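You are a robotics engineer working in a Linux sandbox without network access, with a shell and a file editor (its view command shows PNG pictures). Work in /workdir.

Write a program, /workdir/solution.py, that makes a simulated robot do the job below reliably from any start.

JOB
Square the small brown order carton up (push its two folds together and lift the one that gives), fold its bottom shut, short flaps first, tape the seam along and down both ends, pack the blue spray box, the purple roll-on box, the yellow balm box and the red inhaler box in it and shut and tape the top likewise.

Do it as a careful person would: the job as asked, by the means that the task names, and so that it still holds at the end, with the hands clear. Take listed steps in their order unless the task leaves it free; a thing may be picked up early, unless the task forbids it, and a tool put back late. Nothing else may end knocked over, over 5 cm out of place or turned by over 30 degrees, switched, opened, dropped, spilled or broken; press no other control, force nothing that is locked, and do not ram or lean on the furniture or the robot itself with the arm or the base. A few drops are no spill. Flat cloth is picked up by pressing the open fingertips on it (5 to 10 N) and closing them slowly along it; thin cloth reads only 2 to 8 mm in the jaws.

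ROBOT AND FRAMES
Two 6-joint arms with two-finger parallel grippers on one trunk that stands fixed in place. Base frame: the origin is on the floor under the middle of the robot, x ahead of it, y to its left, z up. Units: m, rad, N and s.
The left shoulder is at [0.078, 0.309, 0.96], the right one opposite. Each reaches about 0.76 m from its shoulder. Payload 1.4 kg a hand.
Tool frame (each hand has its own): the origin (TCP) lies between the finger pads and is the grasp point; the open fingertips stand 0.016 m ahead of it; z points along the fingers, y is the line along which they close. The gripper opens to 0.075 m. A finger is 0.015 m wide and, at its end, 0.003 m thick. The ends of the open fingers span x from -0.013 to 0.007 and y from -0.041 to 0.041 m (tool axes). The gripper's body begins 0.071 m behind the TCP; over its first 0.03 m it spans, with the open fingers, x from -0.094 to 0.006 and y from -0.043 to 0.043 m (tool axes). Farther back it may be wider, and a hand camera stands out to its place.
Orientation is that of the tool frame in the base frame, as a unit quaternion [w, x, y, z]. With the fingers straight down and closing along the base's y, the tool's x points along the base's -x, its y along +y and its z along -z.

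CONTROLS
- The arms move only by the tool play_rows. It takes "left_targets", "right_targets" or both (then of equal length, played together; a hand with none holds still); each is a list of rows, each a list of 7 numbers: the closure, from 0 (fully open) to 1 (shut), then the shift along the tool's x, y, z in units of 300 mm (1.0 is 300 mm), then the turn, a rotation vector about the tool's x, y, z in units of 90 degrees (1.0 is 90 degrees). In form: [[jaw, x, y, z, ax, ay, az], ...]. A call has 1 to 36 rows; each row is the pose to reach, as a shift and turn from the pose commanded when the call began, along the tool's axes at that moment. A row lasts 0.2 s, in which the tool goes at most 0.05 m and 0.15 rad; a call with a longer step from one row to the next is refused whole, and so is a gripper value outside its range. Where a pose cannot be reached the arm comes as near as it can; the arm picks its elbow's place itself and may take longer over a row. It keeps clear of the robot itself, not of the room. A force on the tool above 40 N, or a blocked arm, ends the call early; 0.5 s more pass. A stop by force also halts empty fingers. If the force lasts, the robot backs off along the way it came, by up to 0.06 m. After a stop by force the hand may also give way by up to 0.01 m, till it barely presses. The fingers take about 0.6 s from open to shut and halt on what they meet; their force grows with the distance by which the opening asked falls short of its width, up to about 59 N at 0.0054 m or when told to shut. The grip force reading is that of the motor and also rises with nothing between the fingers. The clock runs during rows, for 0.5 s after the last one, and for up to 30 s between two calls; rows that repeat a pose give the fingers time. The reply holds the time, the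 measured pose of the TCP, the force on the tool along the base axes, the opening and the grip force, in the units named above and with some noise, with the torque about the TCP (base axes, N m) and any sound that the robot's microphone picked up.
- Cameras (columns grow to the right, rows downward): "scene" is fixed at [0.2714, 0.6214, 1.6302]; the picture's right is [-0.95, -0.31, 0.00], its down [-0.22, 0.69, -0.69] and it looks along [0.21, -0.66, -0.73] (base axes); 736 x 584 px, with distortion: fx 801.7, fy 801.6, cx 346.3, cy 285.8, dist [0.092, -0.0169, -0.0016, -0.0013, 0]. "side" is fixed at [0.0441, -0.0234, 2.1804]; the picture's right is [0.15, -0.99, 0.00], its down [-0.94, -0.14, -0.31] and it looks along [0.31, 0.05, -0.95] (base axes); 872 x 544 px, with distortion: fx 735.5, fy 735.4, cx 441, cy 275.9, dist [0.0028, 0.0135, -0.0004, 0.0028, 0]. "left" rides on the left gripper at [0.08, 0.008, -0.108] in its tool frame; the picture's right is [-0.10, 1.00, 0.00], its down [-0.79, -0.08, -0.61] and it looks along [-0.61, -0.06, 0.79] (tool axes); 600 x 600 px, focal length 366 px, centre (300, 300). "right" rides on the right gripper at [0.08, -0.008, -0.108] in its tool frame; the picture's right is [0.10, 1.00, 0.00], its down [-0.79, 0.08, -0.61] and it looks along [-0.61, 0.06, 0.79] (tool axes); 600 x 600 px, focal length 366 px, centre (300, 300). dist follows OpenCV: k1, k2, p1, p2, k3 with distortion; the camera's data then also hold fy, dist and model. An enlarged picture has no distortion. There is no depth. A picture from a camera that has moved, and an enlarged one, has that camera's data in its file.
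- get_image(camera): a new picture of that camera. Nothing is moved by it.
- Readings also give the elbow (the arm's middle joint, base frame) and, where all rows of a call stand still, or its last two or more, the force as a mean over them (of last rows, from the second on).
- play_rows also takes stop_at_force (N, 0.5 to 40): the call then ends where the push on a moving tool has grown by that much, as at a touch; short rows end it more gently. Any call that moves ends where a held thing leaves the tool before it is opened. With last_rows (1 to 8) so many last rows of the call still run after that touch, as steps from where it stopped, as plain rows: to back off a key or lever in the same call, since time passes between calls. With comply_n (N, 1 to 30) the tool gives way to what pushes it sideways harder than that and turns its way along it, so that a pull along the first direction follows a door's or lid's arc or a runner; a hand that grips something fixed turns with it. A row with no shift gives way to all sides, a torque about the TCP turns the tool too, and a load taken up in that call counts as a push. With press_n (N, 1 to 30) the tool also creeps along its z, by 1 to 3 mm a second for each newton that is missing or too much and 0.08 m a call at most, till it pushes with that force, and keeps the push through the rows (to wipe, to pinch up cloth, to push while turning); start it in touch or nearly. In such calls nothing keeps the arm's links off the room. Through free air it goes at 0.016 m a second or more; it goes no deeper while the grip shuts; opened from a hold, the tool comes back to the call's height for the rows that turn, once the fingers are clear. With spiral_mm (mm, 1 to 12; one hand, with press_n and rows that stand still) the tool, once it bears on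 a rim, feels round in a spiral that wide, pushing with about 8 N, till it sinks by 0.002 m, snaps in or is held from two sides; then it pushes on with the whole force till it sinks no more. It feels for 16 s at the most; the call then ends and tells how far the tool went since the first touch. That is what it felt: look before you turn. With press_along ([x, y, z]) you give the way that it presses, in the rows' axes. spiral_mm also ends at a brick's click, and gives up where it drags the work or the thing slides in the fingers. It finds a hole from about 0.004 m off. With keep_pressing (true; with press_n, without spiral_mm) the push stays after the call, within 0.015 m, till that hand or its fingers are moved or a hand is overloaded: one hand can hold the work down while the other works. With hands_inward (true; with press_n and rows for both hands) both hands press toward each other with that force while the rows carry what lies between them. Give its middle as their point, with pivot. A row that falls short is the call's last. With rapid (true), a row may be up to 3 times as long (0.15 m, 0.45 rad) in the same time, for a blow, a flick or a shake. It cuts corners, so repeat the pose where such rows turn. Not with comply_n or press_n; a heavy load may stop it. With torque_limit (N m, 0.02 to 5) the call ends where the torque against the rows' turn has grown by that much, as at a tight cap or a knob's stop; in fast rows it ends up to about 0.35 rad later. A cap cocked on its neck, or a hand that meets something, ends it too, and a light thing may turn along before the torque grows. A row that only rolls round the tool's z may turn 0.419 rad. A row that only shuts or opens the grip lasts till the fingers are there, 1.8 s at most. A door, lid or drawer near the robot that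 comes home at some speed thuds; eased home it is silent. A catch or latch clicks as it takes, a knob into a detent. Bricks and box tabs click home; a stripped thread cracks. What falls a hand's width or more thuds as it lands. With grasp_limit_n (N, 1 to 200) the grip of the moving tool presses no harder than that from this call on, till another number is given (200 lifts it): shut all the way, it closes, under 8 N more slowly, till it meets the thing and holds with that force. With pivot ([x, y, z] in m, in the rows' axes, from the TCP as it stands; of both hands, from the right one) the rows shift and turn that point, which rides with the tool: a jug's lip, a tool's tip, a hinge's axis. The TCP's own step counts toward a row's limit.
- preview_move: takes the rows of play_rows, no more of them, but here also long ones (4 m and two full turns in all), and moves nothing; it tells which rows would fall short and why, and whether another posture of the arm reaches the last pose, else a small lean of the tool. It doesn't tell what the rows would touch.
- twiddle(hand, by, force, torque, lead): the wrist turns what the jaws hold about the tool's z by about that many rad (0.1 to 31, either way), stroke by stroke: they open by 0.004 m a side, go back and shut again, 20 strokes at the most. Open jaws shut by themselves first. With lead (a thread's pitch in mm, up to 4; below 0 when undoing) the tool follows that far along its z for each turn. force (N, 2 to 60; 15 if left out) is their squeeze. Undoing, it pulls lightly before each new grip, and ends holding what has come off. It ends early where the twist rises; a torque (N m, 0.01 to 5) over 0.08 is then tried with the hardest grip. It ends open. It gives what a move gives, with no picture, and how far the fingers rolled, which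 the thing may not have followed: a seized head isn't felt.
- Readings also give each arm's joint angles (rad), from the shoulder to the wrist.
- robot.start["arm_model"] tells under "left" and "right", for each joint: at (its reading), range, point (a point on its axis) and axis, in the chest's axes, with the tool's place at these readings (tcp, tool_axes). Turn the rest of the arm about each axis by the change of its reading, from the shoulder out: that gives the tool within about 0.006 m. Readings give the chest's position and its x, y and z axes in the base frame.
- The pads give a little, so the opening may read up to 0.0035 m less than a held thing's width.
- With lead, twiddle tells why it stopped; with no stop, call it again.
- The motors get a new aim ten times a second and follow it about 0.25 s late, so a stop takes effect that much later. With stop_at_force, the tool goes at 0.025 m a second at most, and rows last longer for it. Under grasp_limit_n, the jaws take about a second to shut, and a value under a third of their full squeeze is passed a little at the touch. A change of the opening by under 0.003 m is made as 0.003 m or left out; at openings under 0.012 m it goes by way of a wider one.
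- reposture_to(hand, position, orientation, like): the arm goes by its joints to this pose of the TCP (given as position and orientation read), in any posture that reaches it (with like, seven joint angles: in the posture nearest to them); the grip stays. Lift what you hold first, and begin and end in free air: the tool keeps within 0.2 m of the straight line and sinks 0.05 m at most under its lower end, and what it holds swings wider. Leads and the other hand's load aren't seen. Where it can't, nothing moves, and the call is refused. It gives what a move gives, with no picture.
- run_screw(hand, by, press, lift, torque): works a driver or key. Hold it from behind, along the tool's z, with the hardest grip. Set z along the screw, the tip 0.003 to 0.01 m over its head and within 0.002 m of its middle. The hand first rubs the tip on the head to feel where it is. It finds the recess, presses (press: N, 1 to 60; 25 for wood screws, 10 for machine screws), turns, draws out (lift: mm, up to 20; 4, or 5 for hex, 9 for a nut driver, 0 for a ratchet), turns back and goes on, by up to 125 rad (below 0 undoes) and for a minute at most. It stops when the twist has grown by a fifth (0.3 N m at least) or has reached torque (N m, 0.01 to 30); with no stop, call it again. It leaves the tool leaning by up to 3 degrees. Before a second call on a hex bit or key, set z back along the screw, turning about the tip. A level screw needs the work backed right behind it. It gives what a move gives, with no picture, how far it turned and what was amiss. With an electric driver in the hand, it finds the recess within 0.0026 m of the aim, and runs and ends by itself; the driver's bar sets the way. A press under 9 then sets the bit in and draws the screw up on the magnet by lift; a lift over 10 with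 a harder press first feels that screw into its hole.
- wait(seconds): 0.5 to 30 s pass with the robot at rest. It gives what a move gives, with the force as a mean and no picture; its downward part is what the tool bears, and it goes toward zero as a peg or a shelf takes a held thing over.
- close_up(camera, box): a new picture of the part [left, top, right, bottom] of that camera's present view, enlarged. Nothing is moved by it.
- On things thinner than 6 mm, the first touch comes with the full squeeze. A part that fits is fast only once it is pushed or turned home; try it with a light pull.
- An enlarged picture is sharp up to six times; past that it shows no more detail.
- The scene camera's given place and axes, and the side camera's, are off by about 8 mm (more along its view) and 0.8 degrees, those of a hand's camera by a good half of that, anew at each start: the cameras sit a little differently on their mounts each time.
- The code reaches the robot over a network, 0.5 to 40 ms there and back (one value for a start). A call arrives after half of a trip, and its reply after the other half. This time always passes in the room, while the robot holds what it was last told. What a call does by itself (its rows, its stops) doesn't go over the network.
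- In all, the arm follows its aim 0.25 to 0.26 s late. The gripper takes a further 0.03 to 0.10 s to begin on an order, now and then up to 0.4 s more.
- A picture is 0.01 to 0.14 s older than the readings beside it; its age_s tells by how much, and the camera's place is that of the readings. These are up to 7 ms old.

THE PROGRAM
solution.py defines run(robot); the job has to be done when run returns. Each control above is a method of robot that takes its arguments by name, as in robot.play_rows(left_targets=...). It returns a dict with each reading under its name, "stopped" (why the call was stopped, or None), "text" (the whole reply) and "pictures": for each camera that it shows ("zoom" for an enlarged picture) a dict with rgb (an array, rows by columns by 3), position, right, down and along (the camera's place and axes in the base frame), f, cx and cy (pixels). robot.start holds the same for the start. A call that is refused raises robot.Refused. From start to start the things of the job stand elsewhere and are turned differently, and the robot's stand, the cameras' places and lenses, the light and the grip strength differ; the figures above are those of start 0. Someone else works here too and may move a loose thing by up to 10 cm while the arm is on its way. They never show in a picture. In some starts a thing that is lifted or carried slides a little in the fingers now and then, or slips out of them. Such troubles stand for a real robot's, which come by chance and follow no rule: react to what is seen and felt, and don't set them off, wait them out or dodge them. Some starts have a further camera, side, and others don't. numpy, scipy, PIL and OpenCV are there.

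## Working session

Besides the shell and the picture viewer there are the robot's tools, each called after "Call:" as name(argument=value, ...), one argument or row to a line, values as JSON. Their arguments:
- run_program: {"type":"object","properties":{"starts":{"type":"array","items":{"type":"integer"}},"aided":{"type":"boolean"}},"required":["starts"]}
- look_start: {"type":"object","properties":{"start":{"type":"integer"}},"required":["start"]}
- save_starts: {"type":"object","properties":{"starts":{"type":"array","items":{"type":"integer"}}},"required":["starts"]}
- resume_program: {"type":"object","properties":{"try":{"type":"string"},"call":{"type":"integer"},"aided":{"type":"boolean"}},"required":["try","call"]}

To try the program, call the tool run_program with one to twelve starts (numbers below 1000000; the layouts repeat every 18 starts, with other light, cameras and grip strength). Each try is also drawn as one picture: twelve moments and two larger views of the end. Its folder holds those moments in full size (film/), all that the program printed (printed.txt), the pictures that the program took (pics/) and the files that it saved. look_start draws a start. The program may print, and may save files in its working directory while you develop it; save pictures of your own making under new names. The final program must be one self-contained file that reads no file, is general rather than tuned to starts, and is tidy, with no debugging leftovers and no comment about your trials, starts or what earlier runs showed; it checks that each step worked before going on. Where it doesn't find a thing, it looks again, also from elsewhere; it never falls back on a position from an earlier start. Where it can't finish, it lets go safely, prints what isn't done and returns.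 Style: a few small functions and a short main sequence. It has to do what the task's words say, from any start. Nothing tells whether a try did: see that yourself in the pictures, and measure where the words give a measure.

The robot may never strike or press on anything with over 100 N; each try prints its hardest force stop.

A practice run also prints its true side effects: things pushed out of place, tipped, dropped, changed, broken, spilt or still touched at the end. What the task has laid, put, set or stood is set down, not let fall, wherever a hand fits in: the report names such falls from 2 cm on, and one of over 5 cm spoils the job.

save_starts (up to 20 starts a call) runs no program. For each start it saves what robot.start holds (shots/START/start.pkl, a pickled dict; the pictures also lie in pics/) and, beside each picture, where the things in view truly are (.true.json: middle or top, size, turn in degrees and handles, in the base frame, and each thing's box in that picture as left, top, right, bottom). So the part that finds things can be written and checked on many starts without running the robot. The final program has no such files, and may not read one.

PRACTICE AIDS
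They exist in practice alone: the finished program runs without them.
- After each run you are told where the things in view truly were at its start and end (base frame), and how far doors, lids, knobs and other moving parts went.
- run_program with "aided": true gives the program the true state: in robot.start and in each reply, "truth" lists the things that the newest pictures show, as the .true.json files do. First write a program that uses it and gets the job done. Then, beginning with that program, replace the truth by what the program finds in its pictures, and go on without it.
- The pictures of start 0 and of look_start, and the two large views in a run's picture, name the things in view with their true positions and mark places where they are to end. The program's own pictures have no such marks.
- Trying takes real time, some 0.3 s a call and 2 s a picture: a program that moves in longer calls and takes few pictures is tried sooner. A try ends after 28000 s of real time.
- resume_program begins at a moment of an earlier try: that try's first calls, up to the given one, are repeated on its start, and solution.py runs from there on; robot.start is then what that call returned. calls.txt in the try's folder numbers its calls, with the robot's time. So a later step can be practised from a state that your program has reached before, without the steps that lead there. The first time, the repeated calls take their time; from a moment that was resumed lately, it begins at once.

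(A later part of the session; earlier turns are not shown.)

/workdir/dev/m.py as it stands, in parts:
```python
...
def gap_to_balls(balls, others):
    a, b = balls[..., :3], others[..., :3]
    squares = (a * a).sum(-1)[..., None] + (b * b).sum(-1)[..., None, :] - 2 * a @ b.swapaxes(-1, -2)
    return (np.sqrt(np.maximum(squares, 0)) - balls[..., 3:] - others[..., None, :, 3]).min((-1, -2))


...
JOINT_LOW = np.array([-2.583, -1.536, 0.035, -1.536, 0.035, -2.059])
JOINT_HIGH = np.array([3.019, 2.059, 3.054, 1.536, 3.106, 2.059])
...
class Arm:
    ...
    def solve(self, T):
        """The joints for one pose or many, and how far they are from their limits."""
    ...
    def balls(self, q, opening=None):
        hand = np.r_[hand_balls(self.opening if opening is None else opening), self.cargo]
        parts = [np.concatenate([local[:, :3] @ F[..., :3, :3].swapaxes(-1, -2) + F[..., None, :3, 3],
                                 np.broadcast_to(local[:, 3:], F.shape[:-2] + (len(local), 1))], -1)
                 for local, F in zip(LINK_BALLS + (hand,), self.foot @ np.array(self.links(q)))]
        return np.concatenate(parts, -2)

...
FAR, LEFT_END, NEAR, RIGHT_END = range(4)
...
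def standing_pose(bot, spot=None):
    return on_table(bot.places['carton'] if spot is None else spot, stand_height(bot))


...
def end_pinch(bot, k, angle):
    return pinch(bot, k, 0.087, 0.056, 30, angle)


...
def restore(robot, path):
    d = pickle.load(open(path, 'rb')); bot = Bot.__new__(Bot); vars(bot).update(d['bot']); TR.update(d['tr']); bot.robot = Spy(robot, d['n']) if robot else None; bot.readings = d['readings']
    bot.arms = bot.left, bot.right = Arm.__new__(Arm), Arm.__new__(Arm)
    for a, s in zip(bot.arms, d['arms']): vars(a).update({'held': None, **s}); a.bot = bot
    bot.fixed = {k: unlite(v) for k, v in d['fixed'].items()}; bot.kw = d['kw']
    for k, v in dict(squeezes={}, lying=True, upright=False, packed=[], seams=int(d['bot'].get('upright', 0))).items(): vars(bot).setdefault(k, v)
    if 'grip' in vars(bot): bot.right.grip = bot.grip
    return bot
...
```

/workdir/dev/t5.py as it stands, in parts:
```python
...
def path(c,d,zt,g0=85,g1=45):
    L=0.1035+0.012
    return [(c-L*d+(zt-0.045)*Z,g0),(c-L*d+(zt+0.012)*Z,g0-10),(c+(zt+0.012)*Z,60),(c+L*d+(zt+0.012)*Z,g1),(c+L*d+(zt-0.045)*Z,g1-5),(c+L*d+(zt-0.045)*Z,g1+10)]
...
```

Call:
run_program(
  starts=[0,3,5,8,13,16],
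  aided=true,
)

```text
start 0: the program ran to its end; ended at 1053 s after 714 calls; force stops 0; side effects: order gun is still touched; picture: runs/097_start0/film.png
truly, at the start (base frame, m): small brown order carton middle [0.51, -0.21, 0.742], turned -100.0 degrees; blue spray box middle [0.511, 0.221, 0.781], turned 3.0 degrees; small brown order carton inside top [0.464, -0.201, 0.818], turned -100.0 degrees; purple roll-on box middle [0.575, 0.15, 0.781], turned -5.0 degrees; yellow balm box middle [0.497, 0.081, 0.781], turned 6.0 degrees; red inhaler box middle [0.504, -0.012, 0.757], turned 0.0 degrees; small brown order carton front bottom flap middle [0.42, -0.194, 0.742], turned to 0.0 degrees (shut 90.0, open 0.0); small brown order carton left bottom flap middle [0.428, -0.169, 0.748], turned to 0.0 degrees (shut 90.0, open 0.0); small brown order carton back bottom flap middle [0.393, -0.341, 0.751], turned to 0.0 degrees (shut 90.0, open 0.0); small brown order carton left wall middle [0.514, -0.185, 0.748], turned to 2.0 degrees (shut 90.0, open 0.0); small brown order carton back wall middle [0.483, -0.357, 0.751], turned to 178.0 degrees (shut 90.0, open 0.0); small brown order carton left top flap middle [0.601, -0.201, 0.748], turned to 0.0 degrees (shut 90.0, open 0.0); small brown order carton front top flap middle [0.6, -0.226, 0.742], turned to 0.0 degrees (shut 90.0, open 0.0); small brown order carton back top flap middle [0.573, -0.374, 0.751], turned to 0.0 degrees (shut 90.0, open 0.0)
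truly, at the end (base frame, m): small brown order carton middle [0.409, -0.231, 0.869], turned -52.0 degrees; blue spray box middle [0.716, -0.293, 0.781], turned 0.0 degrees; small brown order carton inside top [0.47, -0.184, 0.916], turned -52.0 degrees; purple roll-on box middle [0.717, -0.365, 0.781], turned 1.0 degrees; yellow balm box middle [0.721, -0.433, 0.781], turned 0.0 degrees; red inhaler box middle [0.718, -0.224, 0.781], turned 0.0 degrees; small brown order carton left bottom flap middle [0.43, -0.133, 0.918], turned to 90.0 degrees (shut 90.0, open 0.0); red tape gun middle [0.488, -0.204, 1.084], turned -51.0 degrees; small brown order carton left wall middle [0.406, -0.103, 0.869], turned to 90.4 degrees (shut 90.0, open 0.0); small brown order carton back bottom flap middle [0.499, -0.159, 0.922], turned to 90.3 degrees (shut 90.0, open 0.0); small brown order carton front bottom flap middle [0.439, -0.208, 0.922], turned to 90.3 degrees (shut 90.0, open 0.0); small brown order carton back wall middle [0.529, -0.135, 0.869], turned to 89.6 degrees (shut 90.0, open 0.0); small brown order carton right bottom flap middle [0.508, -0.234, 0.918], turned to 90.0 degrees (shut 90.0, open 0.0); small brown order carton left top flap middle [0.406, -0.103, 0.781], turned to 0.0 degrees (shut 90.0, open 0.0); small brown order carton back top flap middle [0.528, -0.136, 0.778], turned to 1.6 degrees (shut 90.0, open 0.0); small brown order carton front top flap middle [0.41, -0.231, 0.778], turned to 0.6 degrees (shut 90.0, open 0.0)
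truly, parts that move: small brown order carton front bottom flap turns from 90 (shut) to 0 (open) degrees: 0 at the start, -18.7 to 90.3 on the way, 90.3 at the end; small brown order carton left bottom flap turns from 90 (shut) to 0 (open) degrees: 0 at the start, 0 to 109.4 on the way, 90 at the end; small brown order carton back bottom flap turns from 90 (shut) to 0 (open) degrees: 0 at the start, -1.9 to 90.3 on the way, 90.3 at the end; small brown order carton left wall turns from 90 (shut) to 0 (open) degrees: 2 at the start, 2 to 135 on the way, 90.4 at the end; small brown order carton back wall turns from 90 (shut) to 0 (open) degrees: 178 at the start, 45 to 178 on the way, 89.6 at the end; small brown order carton left top flap turns from 90 (shut) to 0 (open) degrees: 0 at the start, 0 to 0 on the way, 0 at the end; small brown order carton front top flap turns from 90 (shut) to 0 (open) degrees: 0 at the start, -2.1 to 5.9 on the way, 0.6 at the end; small brown order carton back top flap turns from 90 (shut) to 0 (open) degrees: 0 at the start, 0 to 2.9 on the way, 1.6 at the end
bf97 rw92 q 0.72 [199, 115, 75]
  440 carton [  0.459  -0.185 128.494] fold 90 [90. 91. -6. 86.] err [-6.  0.  0.]  90 bbf90 fbf-6 ftf4 lbf90 lw90 rbf90 rw90 q 0.70 [109, 122, 73]
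== state c461 call 461 t=710
  465 gun at [ 0.593 -0.572 10.622] err [-6. -1.  1.]
  485 gun at [ 0.476 -0.462 43.913] err [-6. -1.  1.]
  489 gun at [ 0.475 -0.462 43.664] err [-7. -1.  1.]
  504 carton [  0.461  -0.183 128.432] fold 90 [90. 91. 90. 86.] err [-7. -0.  0.]  90 bbf90 fbf90 lbf90 lw90 rbf90 rw90 q 0.78 [111, 94, 150]
  508 gauge [-1. -0. -2.] [-0.4  0.1 -0.8]  roller true[-151.   -1.   14.] own[-150.    6.   16.] g84
!! call 529 shut_and_tape:2297 lay_tape:2250 hold_far_flap:2224 choose:336
Trouble: the left arm has no room for its work
   NOTE 537 ['heard: snap']
  547 gun at [ 0.475 -0.464 44.096] err [-7. -1.  1.]
  554 found carton [  0.462  -0.183 128.594]  fold 90 [85. 90. 85. 90.] T [0.409, -0.23, 0.869] yaw -52.0 tilt 90 fbf90
  556 gun at [ 0.475 -0.464 44.021] err [-7. -1.  1.]
  573 carton [  0.462  -0.182 128.363] fold 89 [89. 90. 88. 90.] err [-7. -0.  0.]  90 bbf90 fbf90 lbf90 lw90 rbf90 rw90 q 0.61 [79, 78, 64]
== state c579 call 579 t=870
  583 gun at [ 0.474 -0.464 44.111] err [-8. -1.  1.]
  598 carton [  0.461  -0.184 128.466] fold 90 [90. 90. 90. 90.] err [-7. -1.  0.]  90 bbf90 fbf90 lbf90 lw90 rbf90 q 0.76 [126, 104, 130]
  602 gauge [0. 0. 1.] [ 0.5 -0.7 -0.9]  roller true[-151.   -8.   14.] own[-151.   -3.   15.] g84
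!! call 621 shut_and_tape:2297 lay_tape:2250 hold_far_flap:2224 choose:336
Trouble: the left arm has no room for its work
   NOTE 629 ['heard: snap']
  639 gun at [ 0.476 -0.466 44.638] err [-7. -1.  1.]
  646 found carton [  0.462  -0.184 128.342]  fold 90 [81. 87. 70. 87.] T [0.408, -0.231, 0.869] yaw -52.0 tilt 90 fbf90
  648 gun at [ 0.476 -0.466 44.564] err [-7. -1.  1.]
  666 carton [  0.462  -0.184 128.663] fold 90 [90. 87. 78. 87.] err [-6. -1.  1.]  90 bbf90 fbf90 lbf90 lw90 rbf90 rw90 q 0.66 [94, 102, 87]
== state c672 call 672 t=999
  676 gun at [ 0.475 -0.466 44.569] err [-8. -1.  1.]
  689 carton [  0.461  -0.185 128.403] fold 90 [90. 87. 90. 87.] err [-7. -1.  0.]  90 bbf90 fbf90 lbf90 lw90 rbf90 q 0.76 [128, 103, 130]
  693 gauge [-0. -0.  2.] [ 0.1 -0.1 -1. ]  roller true[-150.  -10.   13.] own[-149.   -3.   14.] g84
!! call 714 shut_and_tape:2297 lay_tape:2250 hold_far_flap:2224 choose:336
Trouble: the left arm has no room for its work
FAILED at call 714 run:2570 Trouble('gave up')
== state fail call 714 t=1053

start 3: the program ran to its end; ended at 1637 s after 1158 calls; force stops 0; side effects: none; picture: runs/097_start3/film.png
truly, at the start (base frame, m): small brown order carton middle [0.395, -0.147, 0.742], turned -108.0 degrees; blue spray box middle [0.285, 0.301, 0.757], turned 43.0 degrees; small brown order carton inside top [0.35, -0.133, 0.818], turned -108.0 degrees; purple roll-on box middle [0.448, 0.285, 0.757], turned -118.0 degrees; yellow balm box middle [0.401, 0.141, 0.757], turned 2.0 degrees; red inhaler box middle [0.385, 0.06, 0.781], turned 4.0 degrees; small brown order carton left bottom flap middle [0.319, -0.097, 0.748], turned to 0.0 degrees (shut 90.0, open 0.0); small brown order carton front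 bottom flap middle [0.308, -0.12, 0.742], turned to 0.0 degrees (shut 90.0, open 0.0); small brown order carton left wall middle [0.403, -0.124, 0.748], turned to 2.0 degrees (shut 90.0, open 0.0); small brown order carton back bottom flap middle [0.262, -0.262, 0.751], turned to 0.0 degrees (shut 90.0, open 0.0); small brown order carton right bottom flap middle [0.258, -0.287, 0.744], turned to -0.0 degrees (shut 90.0, open 0.0); small brown order carton back wall middle [0.349, -0.29, 0.751], turned to 178.0 degrees (shut 90.0, open 0.0); small brown order carton left top flap middle [0.486, -0.15, 0.748], turned to 0.0 degrees (shut 90.0, open 0.0); small brown order carton front top flap middle [0.482, -0.175, 0.742], turned to 0.0 degrees (shut 90.0, open 0.0); small brown order carton right wall middle [0.342, -0.314, 0.744], turned to 2.0 degrees (shut 90.0, open 0.0); carton leaflet middle [0.638, 0.12, 0.873], turned -90.0 degrees
truly, at the end (base frame, m): small brown order carton middle [0.476, -0.115, 0.795], turned -51.0 degrees; blue spray box middle [0.441, -0.185, 0.788], turned 39.0 degrees; small brown order carton inside top [0.416, -0.163, 0.748], turned -51.0 degrees; purple roll-on box middle [0.466, -0.22, 0.788], turned -140.0 degrees; yellow balm box middle [0.374, -0.108, 0.788], turned 38.0 degrees; red inhaler box middle [0.401, -0.143, 0.788], turned 38.0 degrees; red tape gun middle [0.465, -0.519, 0.769], turned 11.0 degrees
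truly, parts that move: small brown order carton left bottom flap turns from 90 (shut) to 0 (open) degrees: 0 at the start, 0 to 89.7 on the way, 89.7 at the end; small brown order carton front bottom flap turns from 90 (shut) to 0 (open) degrees: 0 at the start, 0 to 90 on the way, 90 at the end; small brown order carton left wall turns from 90 (shut) to 0 (open) degrees: 2 at the start, 2 to 87.7 on the way, 87.7 at the end; small brown order carton back bottom flap turns from 90 (shut) to 0 (open) degrees: 0 at the start, 0 to 90 on the way, 90 at the end; small brown order carton right bottom flap turns from 90 (shut) to 0 (open) degrees: -0 at the start, -0 to 89.7 on the way, 89.7 at the end; small brown order carton back wall turns from 90 (shut) to 0 (open) degrees: 178 at the start, 92.3 to 178 on the way, 92.3 at the end; small brown order carton left top flap turns from 90 (shut) to 0 (open) degrees: 0 at the start, -0.3 to 100.3 on the way, 90 at the end; small brown order carton front top flap turns from 90 (shut) to 0 (open) degrees: 0 at the start, -1 to 90.3 on the way, 90.3 at the end
88  -0.102 127.464] fold 92 [-1. -0.  1. -1.] err [ 51. 156.  40.]  0  q 0.69 [72, 120, 124]
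== 8 turn it over: call 737 t=1063 real 58 cpu 8
  762 carry_box right yellow [ 0.309 -0.375  8.989]  19s
  779 carton [  0.388  -0.102 127.565] fold 92 [-1. -0.  0. -0.] err [ 51. 156.  41.]  0  q 0.71 [143, 126, 136]
== state c794 call 794 t=1138
  819 carry_box right purple [  0.316  -0.336 171.882]  15s
  836 carton [  0.388  -0.102 127.619] fold 92 [-1. -1.  1.  1.] err [ 51. 156.  41.]  0  q 0.75 [190, 103, 128]
== state c847 call 847 t=1202
  872 carry_box right red [ 0.319 -0.336 -7.601]  16s
  888 carton [  0.388  -0.102 127.572] fold 92 [-1. -1.  0.  0.] err [ 51. 156.  41.]  0  q 0.73 [167, 109, 139]
== state c903 call 903 t=1268
  928 carry_box right blue [ 0.311 -0.372  9.31 ]  14s
  933 carton [  0.387  -0.102 127.321] fold 92 [-1. -1.  1. -1.] err [-3. -1.  0.]  90 bbf90 fbf90 lbf90 lw88 rw88 q 0.72 [59, 139, 121]
  948 carton [  0.418  -0.164 127.843] fold 92 [-0. -1.  1. -0.] err [-2. -1. -0.]  90 bbf90 fbf90 lbf90 lw88 rw88 q 0.72 [119, 111, 120]
  965 carton [  0.418  -0.164 127.838] fold 92 [-0. -1.  1. -0.] err [-2. -1. -0.]  90 bbf90 fbf90 lw88 rbf90 rw88 q 0.78 [163, 110, 147]
== state c977 call 977 t=1362
== 9 pack the boxes: call 979 t=1363 real 188 cpu 24
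  985 carton [  0.418  -0.165 127.77 ] fold 92 [-0. -1.  0. -0.] err [-2. -1. -0.]  90 bbf90 lbf90 lw88 rbf90 rw88 q 0.78 [48, 101, 82, 141]
  1006 carton [  0.418  -0.165 127.6  ] fold 92 [-0. 95.  0. 95.] err [-2. -1. -0.]  90 bbf90 lbf90 ltf94 lw88 rbf90 rtf94 rw88 q 0.79 [116, 96, 100]
  1026 carton [  0.416  -0.165 128.844] fold 92 [90. 95. -8. 95.] err [-2. -1. -0.]  90 bbf90 btf-8 fbf90 ftf90 ltf90 lw88 rbf90 rtf90 rw88 q 0.76 [104, 123, 89]
== state c1046 call 1046 t=1468
  1050 gun at [ 0.361 -0.567 44.061] err [-11. -15.   0.]
  1063 carton [  0.416  -0.166 128.654] fold 93 [90. 95. 90. 95.] err [-2. -1. -0.]  90 bbf90 btf90 fbf90 ftf90 lbf90 ltf90 lw88 rtf90 q 0.71 [137, 19, 96]
  1067 gauge [-17.  -1.  -4.] [ 0.  -1.4 -0.3]  roller true[-149.   -2.    2.] own[-148.   -3.    2.] g84
== state c1107 call 1107 t=1567
   NOTE 1108 ['heard: snap']
  1118 gun at [ 0.349 -0.582 43.964] err [-13. -14.  -0.]
  1124 tape 4 [35 29 30 30 31 32 32 26 25 29 29]
== 10 shut and tape its top: call 1124 t=1592 real 182 cpu 8
  1130 gun at [ 0.354 -0.584 41.608] err [ -8. -16.  -2.]
  1150 gun at [ 0.464 -0.52  11.518] err [-1. -1.  1.]
== 11 put the tape gun back: call 1150 t=1626 real 17 cpu 2

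start 5: the program ran to its end; ended at 919 s after 632 calls; force stops 0; side effects: order carton back bottom is still touched; order carton front bottom is still touched; picture: runs/097_start5/film.png
truly, at the start (base frame, m): small brown order carton middle [0.41, -0.115, 0.742], turned -90.0 degrees; blue spray box middle [0.401, 0.316, 0.757], turned -85.0 degrees; small brown order carton inside top [0.363, -0.115, 0.818], turned -90.0 degrees; purple roll-on box middle [0.379, 0.197, 0.781], turned 0.0 degrees; yellow balm box middle [0.437, 0.1, 0.757], turned 107.0 degrees; red inhaler box middle [0.293, 0.035, 0.757], turned 3.0 degrees; small brown order carton left bottom flap middle [0.323, -0.09, 0.748], turned to 0.0 degrees (shut 90.0, open 0.0); small brown order carton front bottom flap middle [0.319, -0.115, 0.742], turned to 0.0 degrees (shut 90.0, open 0.0); small brown order carton left wall middle [0.41, -0.09, 0.748], turned to 2.0 degrees (shut 90.0, open 0.0); small brown order carton back bottom flap middle [0.319, -0.265, 0.751], turned to 0.0 degrees (shut 90.0, open 0.0); small brown order carton back wall middle [0.41, -0.265, 0.751], turned to 178.0 degrees (shut 90.0, open 0.0); small brown order carton right bottom flap middle [0.323, -0.29, 0.744], turned to -0.0 degrees (shut 90.0, open 0.0); small brown order carton left top flap middle [0.497, -0.09, 0.748], turned to 0.0 degrees (shut 90.0, open 0.0); small brown order carton right wall middle [0.41, -0.29, 0.744], turned to 2.0 degrees (shut 90.0, open 0.0); small brown order carton front top flap middle [0.501, -0.115, 0.742], turned to 0.0 degrees (shut 90.0, open 0.0); small brown order carton back top flap middle [0.501, -0.265, 0.751], turned to 0.0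 degrees (shut 90.0, open 0.0)
truly, at the end (base frame, m): 
truly, parts that move: small brown order carton left bottom flap turns from 90 (shut) to 0 (open) degrees: 0 at the start, 0 to 0 on the way, 0 at the end; small brown order carton front bottom flap turns from 90 (shut) to 0 (open) degrees: 0 at the start, 0 to 0.1 on the way, 0.1 at the end; small brown order carton left wall turns from 90 (shut) to 0 (open) degrees: 2 at the start, 2 to 2 on the way, 2 at the end; small brown order carton back bottom flap turns from 90 (shut) to 0 (open) degrees: 0 at the start, 0 to 0 on the way, 0 at the end; small brown order carton back wall turns from 90 (shut) to 0 (open) degrees: 178 at the start, 178 to 178 on the way, 178 at the end; small brown order carton right bottom flap turns from 90 (shut) to 0 (open) degrees: -0 at the start, -0 to -0 on the way, 0 at the end; small brown order carton left top flap turns from 90 (shut) to 0 (open) degrees: 0 at the start, 0 to 0 on the way, 0 at the end; small brown order carton right wall turns from 90 (shut) to 0 (open) degrees: 2 at the start, 2 to 2 on the way, 2 at the end
ry_box right red [ 0.632 -0.257 -0.026]  20s
  243 slide_box left blue [  0.394   0.022 -91.666] flat 15s
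  268 tumble blue [ 0.419  0.027 79.09 ] flat 18s
  293 tumble blue [  0.36    0.04  261.473]  16s
  318 carry_box right blue [  0.633  -0.188 179.761]  19s
  blue[-6 2 1]   purple[-4 0 1]   yellow[-4 2 0]   red[-5 1 -0]   gun[-3 1 1]   leaflet[-8 1 0] 
== 4 stand the boxes aside: call 318 t=463 real 180 cpu 14
  393 lying: fold 20.8 (true 2.0) err [ 34.  45. -10.] at [   0.359   -0.203 -101.607]
  423 lying: fold 92.6 (true 2.0) err [ 38.  49. -10.] at [   0.378   -0.126 -101.817]
== 5 square the carton: call 423 t=620 real 91 cpu 6
  428 lying: fold 92.7 (true 2.0) err [ 38.  49. -10.] at [   0.378   -0.127 -101.682]
  443 carton [  0.412  -0.161 128.503] fold 88 [-1. -0. -0. -0.] err [76. 93. 41.]  0  q 0.77 [112, 243, 204]
== 6 stand it up: call 443 t=651 real 19 cpu 3
  449 carton [  0.413  -0.161 128.399] fold 88 [-0. -0. -0. -0.] err [76. 93. 40.]  0  q 0.74 [50, 103, 161, 111]
  470 carton [  0.409  -0.164 126.399] fold 90 [ 3. 95. -8. 95.] err [73. 90. 38.]  0  q 0.55 [79, 89, 120]
  492 carton [  0.404  -0.176 128.263] fold 88 [90. 95. -7. 94.] err [67. 78. 40.]  0  q 0.75 [107, 132, 103]
!! call 492 shut_and_tape:2295 fold_flaps:2074 press_near_flap:2052 roll_long_flap:1999 approach:1825
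Trouble: the carton has moved
  507 found carton [  0.409  -0.18  126.993]  fold 87 [49. 83. -6. 87.] T [0.339, -0.179, 0.742] yaw -92.0 tilt 0 
  509 gun at [   0.517   -0.501 -186.917] err [  68.   20. -197.]
  529 carton [  0.409  -0.18  127.002] fold 87 [49. 81. -6. 85.] err [73. 74. 39.]  0  q 0.83 [136, 266, 134]
  550 carton [  0.406  -0.188 129.029] fold 87 [90. 84. -8. 86.] err [70. 66. 41.]  0  q 0.76 [110, 149, 108]
== state c569 call 569 t=829
!! call 569 shut_and_tape:2296 take_gun:2169 shift_gun:2160
Trouble: there is no way to move the tape gun
  584 found carton [  0.408  -0.189 129.631]  fold 89 [51. 85. 51. 87.] T [0.339, -0.179, 0.742] yaw -92.0 tilt 0 
  586 gun at [   0.516   -0.499 -182.997] err [  67.   22. -193.]
  606 carton [  0.408  -0.189 129.652] fold 89 [52. 84. 51. 87.] err [71. 65. 42.]  0  q 0.88 [158, 250, 129]
  624 carton [  0.416  -0.196 129.787] fold 90 [91. 85. 50. 87.] err [79. 58. 42.]  0  q 0.86 [98, 179, 93]
== state c632 call 632 t=919
!! call 632 shut_and_tape:2296 take_gun:2169 shift_gun:2160
Trouble: there is no way to move the tape gun
FAILED at call 632 run:2570 Trouble('gave up')
== state fail call 632 t=919

start 8: the program ran to its end; ended at 2243 s after 2286 calls; force stops 0; side effects: none; picture: runs/097_start8/film.png
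truly, at the start (base frame, m): small brown order carton middle [0.291, -0.22, 0.742], turned -118.0 degrees; blue spray box middle [0.626, 0.125, 0.757], turned -161.0 degrees; small brown order carton inside top [0.249, -0.198, 0.818], turned -118.0 degrees; purple roll-on box middle [0.493, 0.074, 0.757], turned 119.0 degrees; yellow balm box middle [0.438, -0.086, 0.757], turned 140.0 degrees; red inhaler box middle [0.578, -0.117, 0.757], turned 53.0 degrees; small brown order carton left wall middle [0.303, -0.198, 0.748], turned to 2.0 degrees (shut 90.0, open 0.0); small brown order carton left top flap middle [0.38, -0.239, 0.748], turned to 0.0 degrees (shut 90.0, open 0.0); small brown order carton front top flap middle [0.371, -0.263, 0.742], turned to 0.0 degrees (shut 90.0, open 0.0); small brown order carton left bottom flap middle [0.225, -0.157, 0.748], turned to 0.0 degrees (shut 90.0, open 0.0); small brown order carton front bottom flap middle [0.21, -0.177, 0.742], turned to 0.0 degrees (shut 90.0, open 0.0); small brown order carton back wall middle [0.22, -0.352, 0.751], turned to 178.0 degrees (shut 90.0, open 0.0); small brown order carton back top flap middle [0.301, -0.395, 0.751], turned to 0.0 degrees (shut 90.0, open 0.0); small brown order carton back bottom flap middle [0.14, -0.309, 0.751], turned to 0.0 degrees (shut 90.0, open 0.0); carton leaflet middle [0.678, -0.233, 0.873], turned -135.0 degrees; red tape gun middle [0.09, -0.545, 0.769], turned -35.0 degrees
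truly, at the end (base frame, m): small brown order carton middle [0.288, -0.255, 0.742], turned -115.0 degrees; blue spray box middle [0.626, 0.125, 0.757], turned -161.0 degrees; small brown order carton inside top [0.245, -0.235, 0.818], turned -115.0 degrees; purple roll-on box middle [0.493, 0.074, 0.757], turned 119.0 degrees; yellow balm box middle [0.387, -0.012, 0.781], turned 157.0 degrees; red inhaler box middle [0.578, -0.117, 0.757], turned 53.0 degrees; small brown order carton left wall middle [0.299, -0.232, 0.748], turned to 2.0 degrees (shut 90.0, open 0.0); red tape gun middle [0.09, -0.545, 0.769], turned -35.0 degrees; small brown order carton left bottom flap middle [0.219, -0.195, 0.748], turned to 0.0 degrees (shut 90.0, open 0.0); small brown order carton left top flap middle [0.378, -0.269, 0.748], turned to 0.0 degrees (shut 90.0, open 0.0); small brown order carton front bottom flap middle [0.205, -0.216, 0.742], turned to 0.1 degrees (shut 90.0, open 0.0); small brown order carton front top flap middle [0.371, -0.293, 0.742], turned to 0.1 degrees (shut 90.0, open 0.0); small brown order carton back wall middle [0.225, -0.39, 0.751], turned to 178.0 degrees (shut 90.0, open 0.0); small brown order carton back top flap middle [0.307, -0.429, 0.751], turned to 0.0 degrees (shut 90.0, open 0.0); small brown order carton back bottom flap middle [0.142, -0.352, 0.751], turned to 0.0 degrees (shut 90.0, open 0.0); carton leaflet middle [0.679, -0.237, 0.873], turned -135.0 degrees
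truly, parts that move: small brown order carton left wall turns from 90 (shut) to 0 (open) degrees: 2 at the start, 2 to 2 on the way, 2 at the end; small brown order carton left top flap turns from 90 (shut) to 0 (open) degrees: 0 at the start, 0 to 0 on the way, 0 at the end; small brown order carton front top flap turns from 90 (shut) to 0 (open) degrees: 0 at the start, 0 to 0.1 on the way, 0.1 at the end; small brown order carton left bottom flap turns from 90 (shut) to 0 (open) degrees: 0 at the start, 0 to 0 on the way, 0 at the end; small brown order carton front bottom flap turns from 90 (shut) to 0 (open) degrees: 0 at the start, 0 to 0.1 on the way, 0.1 at the end; small brown order carton back wall turns from 90 (shut) to 0 (open) degrees: 178 at the start, 178 to 178 on the way, 178 at the end; small brown order carton back top flap turns from 90 (shut) to 0 (open) degrees: 0 at the start, 0 to 0 on the way, 0 at the end; small brown order carton back bottom flap turns from 90 (shut) to 0 (open) degrees: 0 at the start, 0 to 0 on the way, 0 at the end
5 carry_box left yellow [  0.381  -0.011 156.689]  14s
  1450 carry_box left yellow [  0.38   -0.011 157.105]  15s
  1475 carry_box left yellow [  0.38   -0.012 157.135]  16s
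  1500 carry_box left yellow [  0.377  -0.009 157.006]  13s
  1524 carry_box left yellow [  0.385  -0.015 156.795]  12s
!! call 1524 store_boxes:1575
Trouble: the boxes could not be stood aside
  1539 found carton [   0.249   -0.324 -114.97 ] lying fold 1 [0. 0. 0. 0.] T [0.288, -0.255, 0.742] yaw -115.0 tilt 0 
  1541 gun at [  0.083  -0.544 -34.741] err [-7.  1.  0.]
  1574 carry_box left yellow [  0.383  -0.012 156.512]  15s
  1599 carry_box left yellow [  0.384  -0.014 156.808]  13s
  1624 carry_box left yellow [  0.383  -0.012 156.673]  12s
  1648 carry_box left yellow [  0.387  -0.015 156.431]  12s
  1673 carry_box left yellow [  0.386  -0.012 156.674]  15s
  1696 carry_box left yellow [  0.385  -0.014 156.884]  14s
  1719 carry_box left yellow [  0.382  -0.012 157.018]  13s
  1744 carry_box left yellow [  0.38   -0.011 156.89 ]  15s
  1768 carry_box left yellow [  0.383  -0.014 156.816]  12s
  1793 carry_box left yellow [  0.38   -0.011 156.917]  14s
  1818 carry_box left yellow [  0.385  -0.011 156.732]  13s
  1842 carry_box left yellow [  0.383  -0.011 156.867]  13s
  1867 carry_box left yellow [  0.376  -0.009 156.769]  12s
  1891 carry_box left yellow [  0.383  -0.014 156.711]  13s
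  1916 carry_box left yellow [  0.384  -0.015 156.855]  13s
  1941 carry_box left yellow [  0.385  -0.013 157.182]  13s
  1966 carry_box left yellow [  0.384  -0.013 156.488]  12s
  1991 carry_box left yellow [  0.381  -0.011 157.088]  12s
  2016 carry_box left yellow [  0.384  -0.013 156.939]  11s
  2041 carry_box left yellow [  0.378  -0.009 157.268]  11s
  2064 carry_box left yellow [  0.383  -0.012 156.863]  11s
  2089 carry_box left yellow [  0.381  -0.012 157.522]  12s
  2114 carry_box left yellow [  0.377  -0.009 157.285]  11s
  2139 carry_box left yellow [  0.384  -0.014 157.381]  12s
  2164 carry_box left yellow [  0.382  -0.011 157.397]  13s
  2189 carry_box left yellow [  0.382  -0.013 157.481]  14s
  2214 carry_box left yellow [  0.384  -0.013 157.098]  14s
  2239 carry_box left yellow [  0.382  -0.013 156.698]  14s
  2262 carry_box left yellow [  0.384  -0.014 156.745]  13s
  2286 carry_box left yellow [  0.379  -0.011 157.032]  12s
!! call 2286 store_boxes:1575
Trouble: the boxes could not be stood aside
FAILED at call 2286 run:2570 Trouble('gave up')
== state fail call 2286 t=2243

start 13: the program ran to its end; ended at 851 s after 563 calls; force stops 0; side effects: order carton back bottom is still touched; picture: runs/097_start13/film.png
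truly, at the start (base frame, m): small brown order carton middle [0.476, -0.276, 0.742], turned -102.0 degrees; blue spray box middle [0.47, 0.125, 0.781], turned -7.0 degrees; small brown order carton inside top [0.43, -0.266, 0.818], turned -102.0 degrees; purple roll-on box middle [0.536, 0.041, 0.757], turned 177.0 degrees; yellow balm box middle [0.475, -0.021, 0.781], turned 0.0 degrees; red inhaler box middle [0.509, -0.097, 0.757], turned -5.0 degrees; small brown order carton left bottom flap middle [0.395, -0.234, 0.748], turned to 0.0 degrees (shut 90.0, open 0.0); small brown order carton front bottom flap middle [0.386, -0.257, 0.742], turned to 0.0 degrees (shut 90.0, open 0.0); small brown order carton left wall middle [0.481, -0.251, 0.748], turned to 2.0 degrees (shut 90.0, open 0.0); small brown order carton back bottom flap middle [0.356, -0.404, 0.751], turned to 0.0 degrees (shut 90.0, open 0.0); small brown order carton right bottom flap middle [0.354, -0.43, 0.744], turned to -0.0 degrees (shut 90.0, open 0.0); small brown order carton back wall middle [0.445, -0.423, 0.751], turned to 178.0 degrees (shut 90.0, open 0.0); small brown order carton right wall middle [0.44, -0.448, 0.744], turned to 2.0 degrees (shut 90.0, open 0.0); small brown order carton left top flap middle [0.566, -0.269, 0.748], turned to 0.0 degrees (shut 90.0, open 0.0); small brown order carton front top flap middle [0.565, -0.295, 0.742], turned to 0.0 degrees (shut 90.0, open 0.0); small brown order carton back top flap middle [0.535, -0.441, 0.751], turned to 0.0 degrees (shut 90.0, open 0.0)
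truly, at the end (base frame, m): small brown order carton middle [0.359, -0.262, 0.869], turned -55.0 degrees; blue spray box middle [0.676, -0.464, 0.781], turned 0.0 degrees; small brown order carton inside top [0.422, -0.218, 0.916], turned -55.0 degrees; purple roll-on box middle [0.676, -0.326, 0.781], turned 0.0 degrees; yellow balm box middle [0.672, -0.536, 0.781], turned 0.0 degrees; red inhaler box middle [0.674, -0.396, 0.781], turned 180.0 degrees; small brown order carton back bottom flap middle [0.452, -0.194, 0.922], turned to 90.3 degrees (shut 90.0, open 0.0); small brown order carton right bottom flap middle [0.457, -0.27, 0.918], turned to 90.0 degrees (shut 90.0, open 0.0); small brown order carton back wall middle [0.483, -0.172, 0.869], turned to 89.0 degrees (shut 90.0, open 0.0); small brown order carton left bottom flap middle [0.385, -0.164, 0.918], turned to 90.0 degrees (shut 90.0, open 0.0); small brown order carton front bottom flap middle [0.377, -0.249, 0.953], turned to 36.7 degrees (shut 90.0, open 0.0); small brown order carton right wall middle [0.479, -0.3, 0.869], turned to 91.0 degrees (shut 90.0, open 0.0); small brown order carton left wall middle [0.363, -0.133, 0.869], turned to 91.0 degrees (shut 90.0, open 0.0); small brown order carton back top flap middle [0.482, -0.172, 0.778], turned to 1.2 degrees (shut 90.0, open 0.0); small brown order carton right top flap middle [0.479, -0.3, 0.781], turned to -0.0 degrees (shut 90.0, open 0.0); small brown order carton front top flap middle [0.359, -0.262, 0.778], turned to 1.0 degrees (shut 90.0, open 0.0)
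truly, parts that move: small brown order carton left bottom flap turns from 90 (shut) to 0 (open) degrees: 0 at the start, 0 to 107.5 on the way, 90 at the end; small brown order carton front bottom flap turns from 90 (shut) to 0 (open) degrees: 0 at the start, -18.9 to 67.7 on the way, 36.7 at the end; small brown order carton left wall turns from 90 (shut) to 0 (open) degrees: 2 at the start, 2 to 135 on the way, 91 at the end; small brown order carton back bottom flap turns from 90 (shut) to 0 (open) degrees: 0 at the start, -2 to 90.3 on the way, 90.3 at the end; small brown order carton right bottom flap turns from 90 (shut) to 0 (open) degrees: -0 at the start, -0 to 97.8 on the way, 90 at the end; small brown order carton back wall turns from 90 (shut) to 0 (open) degrees: 178 at the start, 45 to 178 on the way, 89 at the end; small brown order carton right wall turns from 90 (shut) to 0 (open) degrees: 2 at the start, 2 to 135 on the way, 91 at the end; small brown order carton left top flap turns from 90 (shut) to 0 (open) degrees: 0 at the start, 0 to 0 on the way, 0 at the end
.68  -0.328  0.044]  16s
  blue[4 -5 0]   purple[4 -2 0]   yellow[9 -5 -0]   red[4 -4 -0]   leaflet[3 -1 0]   gun[6 -1 0] 
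== 4 stand the boxes aside: call 264 t=397 real 143 cpu 12
  315 lying: fold 21.7 (true 22.0) err [ 4. -0.  0.] at [   0.458   -0.208 -100.801]
  345 lying: fold 92.6 (true 92.7) err [ 4. -0.  0.] at [   0.472   -0.131 -100.881]
== 5 square the carton: call 345 t=534 real 72 cpu 4
  350 lying: fold 93.3 (true 92.7) err [ 3. -2.  0.] at [   0.472   -0.131 -100.829]
  365 carton [  0.438  -0.166 128.851] fold 90 [-1.  0.  0. -0.] err [ 3. -0. -0.]  90 lw90 rw90 q 0.73 [148, 156, 210]
== 6 stand it up: call 365 t=565 real 21 cpu 3
  371 carton [  0.438  -0.166 128.693] fold 90 [-1.  0.  0. -0.] err [ 3. -1. -0.]  90 lw90 rw90 q 0.67 [46, 89, 140, 195]
  392 carton [  0.432  -0.17  127.182] fold 91 [-0. 95. -2. 96.] err [ 5. -0.  0.]  89 ftf4 lbf97 lw91 rbf97 rw91 q 0.76 [106, 122, 174]
  413 carton [  0.425  -0.179 129.808] fold 91 [91. 95. -6. 97.] err [ 4. -1. -0.]  90 bbf90 fbf-6 ftf4 lbf90 lw91 rbf90 rw91 q 0.73 [99, 131, 108]
   NOTE 427 ['left hand out of reach, approached as far as the arm can: row 1 (row 1: the arm would meet the other arm; short by 0.008 m and 0.035 rad)']
!! call 429 shut_and_tape:2295 fold_flaps:2074 press_near_flap:2058 settle:380 settle:512 send:472 take:480
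Trouble: a move ended early: out of reach
  445 found carton [  0.427  -0.187 127.723]  fold 91 [51. 87. 35. 87.] T [0.363, -0.234, 0.869] yaw -52.0 tilt 90 fbf37 rbf86
  483 carton [  0.427  -0.187 127.748] fold 91 [51. 87. 36. 87.] err [ 4. -0. -0.]  90 bbf52 fbf37 lbf88 lw91 rbf86 rw91 q 0.74 [96, 153, 172]
  504 carton [  0.425  -0.198 126.833] fold 91 [91. 87. 37. 87.] err [ 4.  0. -0.]  90 bbf90 fbf37 lbf90 lw91 rbf90 rw91 q 0.75 [125, 145, 86]
!! call 504 shut_and_tape:2295 fold_flaps:2074 press_near_flap:2057 approach:1825
Trouble: the carton has moved
  520 found carton [  0.432  -0.203 125.906]  fold 90 [50. 88. 36. 87.] T [0.366, -0.249, 0.869] yaw -54.0 tilt 90 fbf37 rbf86 rw91
  542 carton [  0.431  -0.204 125.926] fold 91 [51. 88. 36. 86.] err [ 4. -1. -0.]  90 bbf52 fbf37 lbf88 lw91 rbf86 rw91 q 0.72 [92, 148, 182]
  563 carton [  0.425  -0.217 124.848] fold 91 [91. 88. 36. 86.] err [ 4.  0. -0.]  90 bbf90 fbf37 lbf90 lw91 rbf90 rw91 q 0.75 [135, 145, 81]
!! call 563 shut_and_tape:2295 fold_flaps:2074 press_near_flap:2057 approach:1825
Trouble: the carton has moved
FAILED at call 563 run:2570 Trouble('gave up')
== state fail call 563 t=851

start 16: the program ran to its end; ended at 657 s after 453 calls; force stops 0; side effects: none; picture: runs/097_start16/film.png
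truly, at the start (base frame, m): small brown order carton middle [0.402, -0.193, 0.742], turned -59.0 degrees; blue spray box middle [0.403, 0.229, 0.757], turned 178.0 degrees; small brown order carton inside top [0.362, -0.217, 0.818], turned -59.0 degrees; purple roll-on box middle [0.448, 0.133, 0.781], turned 2.0 degrees; yellow balm box middle [0.383, 0.072, 0.781], turned 5.0 degrees; red inhaler box middle [0.389, -0.009, 0.781], turned -2.0 degrees; small brown order carton left bottom flap middle [0.314, -0.216, 0.748], turned to 0.0 degrees (shut 90.0, open 0.0); small brown order carton front bottom flap middle [0.324, -0.24, 0.742], turned to 0.0 degrees (shut 90.0, open 0.0); small brown order carton left wall middle [0.389, -0.172, 0.748], turned to 2.0 degrees (shut 90.0, open 0.0); small brown order carton back bottom flap middle [0.4, -0.369, 0.751], turned to 0.0 degrees (shut 90.0, open 0.0); small brown order carton left top flap middle [0.465, -0.127, 0.748], turned to 0.0 degrees (shut 90.0, open 0.0); small brown order carton back wall middle [0.479, -0.322, 0.751], turned to 178.0 degrees (shut 90.0, open 0.0); small brown order carton front top flap middle [0.481, -0.147, 0.742], turned to 0.0 degrees (shut 90.0, open 0.0); small brown order carton right bottom flap middle [0.416, -0.388, 0.744], turned to -0.0 degrees (shut 90.0, open 0.0); small brown order carton back top flap middle [0.557, -0.276, 0.751], turned to 0.0 degrees (shut 90.0, open 0.0); brown gift tray middle [0.55, 0.45, 0.755], turned -90.0 degrees
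truly, at the end (base frame, m): small brown order carton middle [0.337, -0.261, 0.869], turned -20.0 degrees; blue spray box middle [0.639, -0.225, 0.781], turned 0.0 degrees; small brown order carton inside top [0.363, -0.188, 0.916], turned -20.0 degrees; purple roll-on box middle [0.637, -0.297, 0.781], turned 1.0 degrees; yellow balm box middle [0.645, -0.369, 0.781], turned 0.0 degrees; red inhaler box middle [0.639, -0.438, 0.781], turned -1.0 degrees; small brown order carton back bottom flap middle [0.384, -0.138, 0.953], turned to 35.8 degrees (shut 90.0, open 0.0); small brown order carton back wall middle [0.392, -0.117, 0.869], turned to 90.9 degrees (shut 90.0, open 0.0); small brown order carton left bottom flap middle [0.304, -0.167, 0.922], turned to 84.3 degrees (shut 90.0, open 0.0); small brown order carton right bottom flap middle [0.424, -0.21, 0.921], turned to 86.5 degrees (shut 90.0, open 0.0); small brown order carton left wall middle [0.269, -0.154, 0.869], turned to 89.1 degrees (shut 90.0, open 0.0); small brown order carton front bottom flap middle [0.337, -0.261, 0.96], turned to -0.8 degrees (shut 90.0, open 0.0); small brown order carton right wall middle [0.46, -0.223, 0.869], turned to 89.1 degrees (shut 90.0, open 0.0); small brown order carton back top flap middle [0.392, -0.117, 0.778], turned to -0.2 degrees (shut 90.0, open 0.0); small brown order carton left top flap middle [0.269, -0.154, 0.782], turned to 0.0 degrees (shut 90.0, open 0.0); small brown order carton right top flap middle [0.46, -0.224, 0.782], turned to 0.0 degrees (shut 90.0, open 0.0)
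truly, parts that move: small brown order carton left bottom flap turns from 90 (shut) to 0 (open) degrees: 0 at the start, 0 to 110.5 on the way, 84.3 at the end; small brown order carton front bottom flap turns from 90 (shut) to 0 (open) degrees: 0 at the start, -14.1 to 0.5 on the way, -0.8 at the end; small brown order carton left wall turns from 90 (shut) to 0 (open) degrees: 2 at the start, 2 to 135 on the way, 89.1 at the end; small brown order carton back bottom flap turns from 90 (shut) to 0 (open) degrees: 0 at the start, -2 to 66.2 on the way, 35.8 at the end; small brown order carton left top flap turns from 90 (shut) to 0 (open) degrees: 0 at the start, 0 to 0 on the way, 0 at the end; small brown order carton back wall turns from 90 (shut) to 0 (open) degrees: 178 at the start, 45 to 178 on the way, 90.9 at the end; small brown order carton front top flap turns from 90 (shut) to 0 (open) degrees: 0 at the start, 0 to 6 on the way, 1.5 at the end; small brown order carton right bottom flap turns from 90 (shut) to 0 (open) degrees: -0 at the start, -0 to 95.7 on the way, 86.5 at the end
0.026 -87.896] flat 13s
  200 tumble blue [  0.319  -0.028 -88.158]  18s
  225 carry_box right blue [  0.64   -0.222 180.452]  19s
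  blue[1 3 0]   purple[0 3 -0]   yellow[-0 3 -0]   red[-1 3 0]   gun[0 2 0]   leaflet[-1 4 -0] 
== 4 stand the boxes aside: call 225 t=329 real 104 cpu 6
  278 lying: fold 20.9 (true 21.0) err [-1.  3. -0.] at [   0.392   -0.208 -101.466]
  307 lying: fold 92.9 (true 92.7) err [-0.  2.  0.] at [   0.408   -0.134 -101.574]
== 5 square the carton: call 307 t=464 real 75 cpu 4
  312 lying: fold 92.8 (true 92.7) err [-1.  3.  1.] at [   0.408   -0.134 -101.406]
  327 carton [  0.409  -0.164 128.17 ] fold 88 [-1. -0. -0. -1.] err [0. 3. 0.]  90 lw88 rw88 q 0.71 [85, 87, 236]
== 6 stand it up: call 327 t=494 real 19 cpu 3
  333 carton [  0.408  -0.164 128.159] fold 88 [-1. -0. -0.  0.] err [-0.  3.  0.]  90 lw88 rw88 q 0.74 [50, 89, 180, 224]
  354 carton [  0.404  -0.167 129.996] fold 89 [ 4. 95. -8. 96.] err [3. 6. 1.]  88 ftf4 lbf95 lw90 rbf95 rw90 q 0.56 [35, 174, 76]
   NOTE 369 ["left hand out of reach, approached as far as the arm can: row 1 (row 1: the arm can't take that pose from this posture; short by 0.0 m and 0.052 rad)"]
!! call 371 shut_and_tape:2295 fold_flaps:2073 press_far_flap:2037 slip_off:2016 set_jaws:393 send:472 take:480
Trouble: a move ended early: out of reach
  387 found carton [  0.381  -0.175 143.362]  fold 88 [34. 81.  0. 87.] T [0.334, -0.238, 0.869] yaw -37.0 tilt 90 rbf88
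  389 gun at [   0.554   -0.524 -138.854] err [  55.   47. -149.]
  401 carton [  0.381  -0.175 143.389] fold 88 [35. 83. -0. 86.] err [-0.  3.  0.]  90 bbf36 lbf83 lw88 rbf88 rw88 q 0.74 [166, 64, 163]
   NOTE 415 ["left hand out of reach, approached as far as the arm can: row 1 (row 1: the arm can't take that pose from this posture; short by 0.0 m and 0.07 rad)"]
!! call 417 shut_and_tape:2295 fold_flaps:2073 press_far_flap:2037 slip_off:2016 set_jaws:393 send:472 take:480
Trouble: a move ended early: out of reach
  433 found carton [  0.362  -0.182 160.312]  fold 89 [ 1. 57. -1. 43.] T [0.336, -0.258, 0.869] yaw -20.0 tilt 90 lbf84 lw89 rbf86
  435 gun at [   0.555   -0.524 -139.447] err [  56.   47. -149.]
  448 carton [  0.362  -0.182 160.291] fold 89 [ 4. 57. -0. 41.] err [-1.  4.  0.]  90 bbf34 lbf84 lw89 rbf86 rw89 q 0.55 [64, 72, 120]
!! call 453 shut_and_tape:2295 fold_flaps:2070 drag_carton:1919 carry_by_flap:1876
Trouble: the flap was not gripped
FAILED at call 453 run:2570 Trouble('gave up')
== state fail call 453 t=657
```

```bash
cd /workdir
cat > /tmp/a.py <<'E'
import sys; sys.path.insert(0,'dev'); from m import *
import m
for r,c in (('097_start16','c371'),('097_start16','c417'),('097_start13','c429')):
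    bot=restore(None,f'runs/{r}/st_{c}.pkl'); L=bot.left
    print(r,c,bot.places['carton'],'\n enc',L.encoders,'off',L.offsets, '\n R',bot.right.encoders)
    print(' arms gap',gap_to_balls(L.balls(L.joints),bot.right.balls(bot.right.joints)))
    K=standing_pose(bot)
    for a in (0,42,68):
        for k in (FAR,NEAR):
            q,room=L.solve(K@end_pinch(bot,k,a)); print('  ',k,a,q-L.offsets,round(float(room),3))
print(JOINT_LOW,JOINT_HIGH)
E
python3 /tmp/a.py
```

```text
097_start16 c371 [  0.404  -0.167 129.996] 
 enc [ 1.189  0.487  2.126 -0.764  2.344 -0.96 ] off [ 0.006  0.009  0.001 -0.01   0.018 -0.037] 
 R [ 0.307  0.468  1.302  1.119  1.503 -0.396]
 arms gap 0.10163775866087459
   0 0 [ 0.752  0.197  1.941 -0.038  1.449 -0.011] 1.113
   2 0 [ 1.154  0.244  1.871 -0.001  1.796  0.194] 1.183
   0 42 [ 1.067  0.285  2.044 -0.309  2.073 -0.523] 1.01
   2 42 [ 0.846  0.262  2.092 -0.376  1.189  0.701] 0.962
   0 68 [ 1.183  0.494  2.115 -0.759  2.341 -0.988] 0.765
   2 68 [ 0.726  0.465  2.198 -0.863  0.932  1.147] 0.673
097_start16 c417 [  0.381  -0.175 143.389] 
 enc [ 1.332  0.585  1.869 -0.426  2.679 -0.721] off [ 0.006  0.008  0.001 -0.01   0.017 -0.038] 
 R [ 0.33   0.394  1.407  1.112  1.463 -0.599]
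 arms gap 0.05191020274347544
   0 0 [ 0.953  0.116  2.029 -0.024  1.824  0.212] 1.025
   2 0 [1.301 0.391 1.649 0.169 2.114 0.424] 0.992
   0 42 [ 1.235  0.374  1.869 -0.047  2.42  -0.256] 0.686
   2 42 [ 1.045  0.238  2.13  -0.415  1.59   0.869] 0.924
   0 68 [ 1.323  0.593  1.867 -0.406  2.69  -0.746] 0.416
   2 68 [ 0.927  0.399  2.323 -0.96   1.358  1.245] 0.576
097_start13 c429 [  0.425  -0.179 129.808] 
 enc [1.096 0.382 1.557 0.36  1.967 0.295] off [-0.003 -0.004 -0.001 -0.052 -0.022 -0.013] 
 R [ 0.276  0.637  1.129  1.203  1.473 -0.424]
 arms gap 0.050599135906201305
   0 0 [ 0.741  0.3    1.811  0.035  1.472 -0.053] 1.243
   2 0 [1.12  0.33  1.768 0.058 1.801 0.136] 1.286
   0 42 [ 1.036  0.369  1.937 -0.254  2.077 -0.578] 1.029
   2 42 [ 0.828  0.355  1.965 -0.29   1.204  0.657] 1.089
   0 68 [ 1.146  0.562  2.013 -0.7    2.335 -1.045] 0.771
   2 68 [ 0.716  0.541  2.063 -0.752  0.951  1.11 ] 0.784
[-2.583 -1.536  0.035 -1.536  0.035 -2.059] [3.019 2.059 3.054 1.536 3.106 2.059]
```

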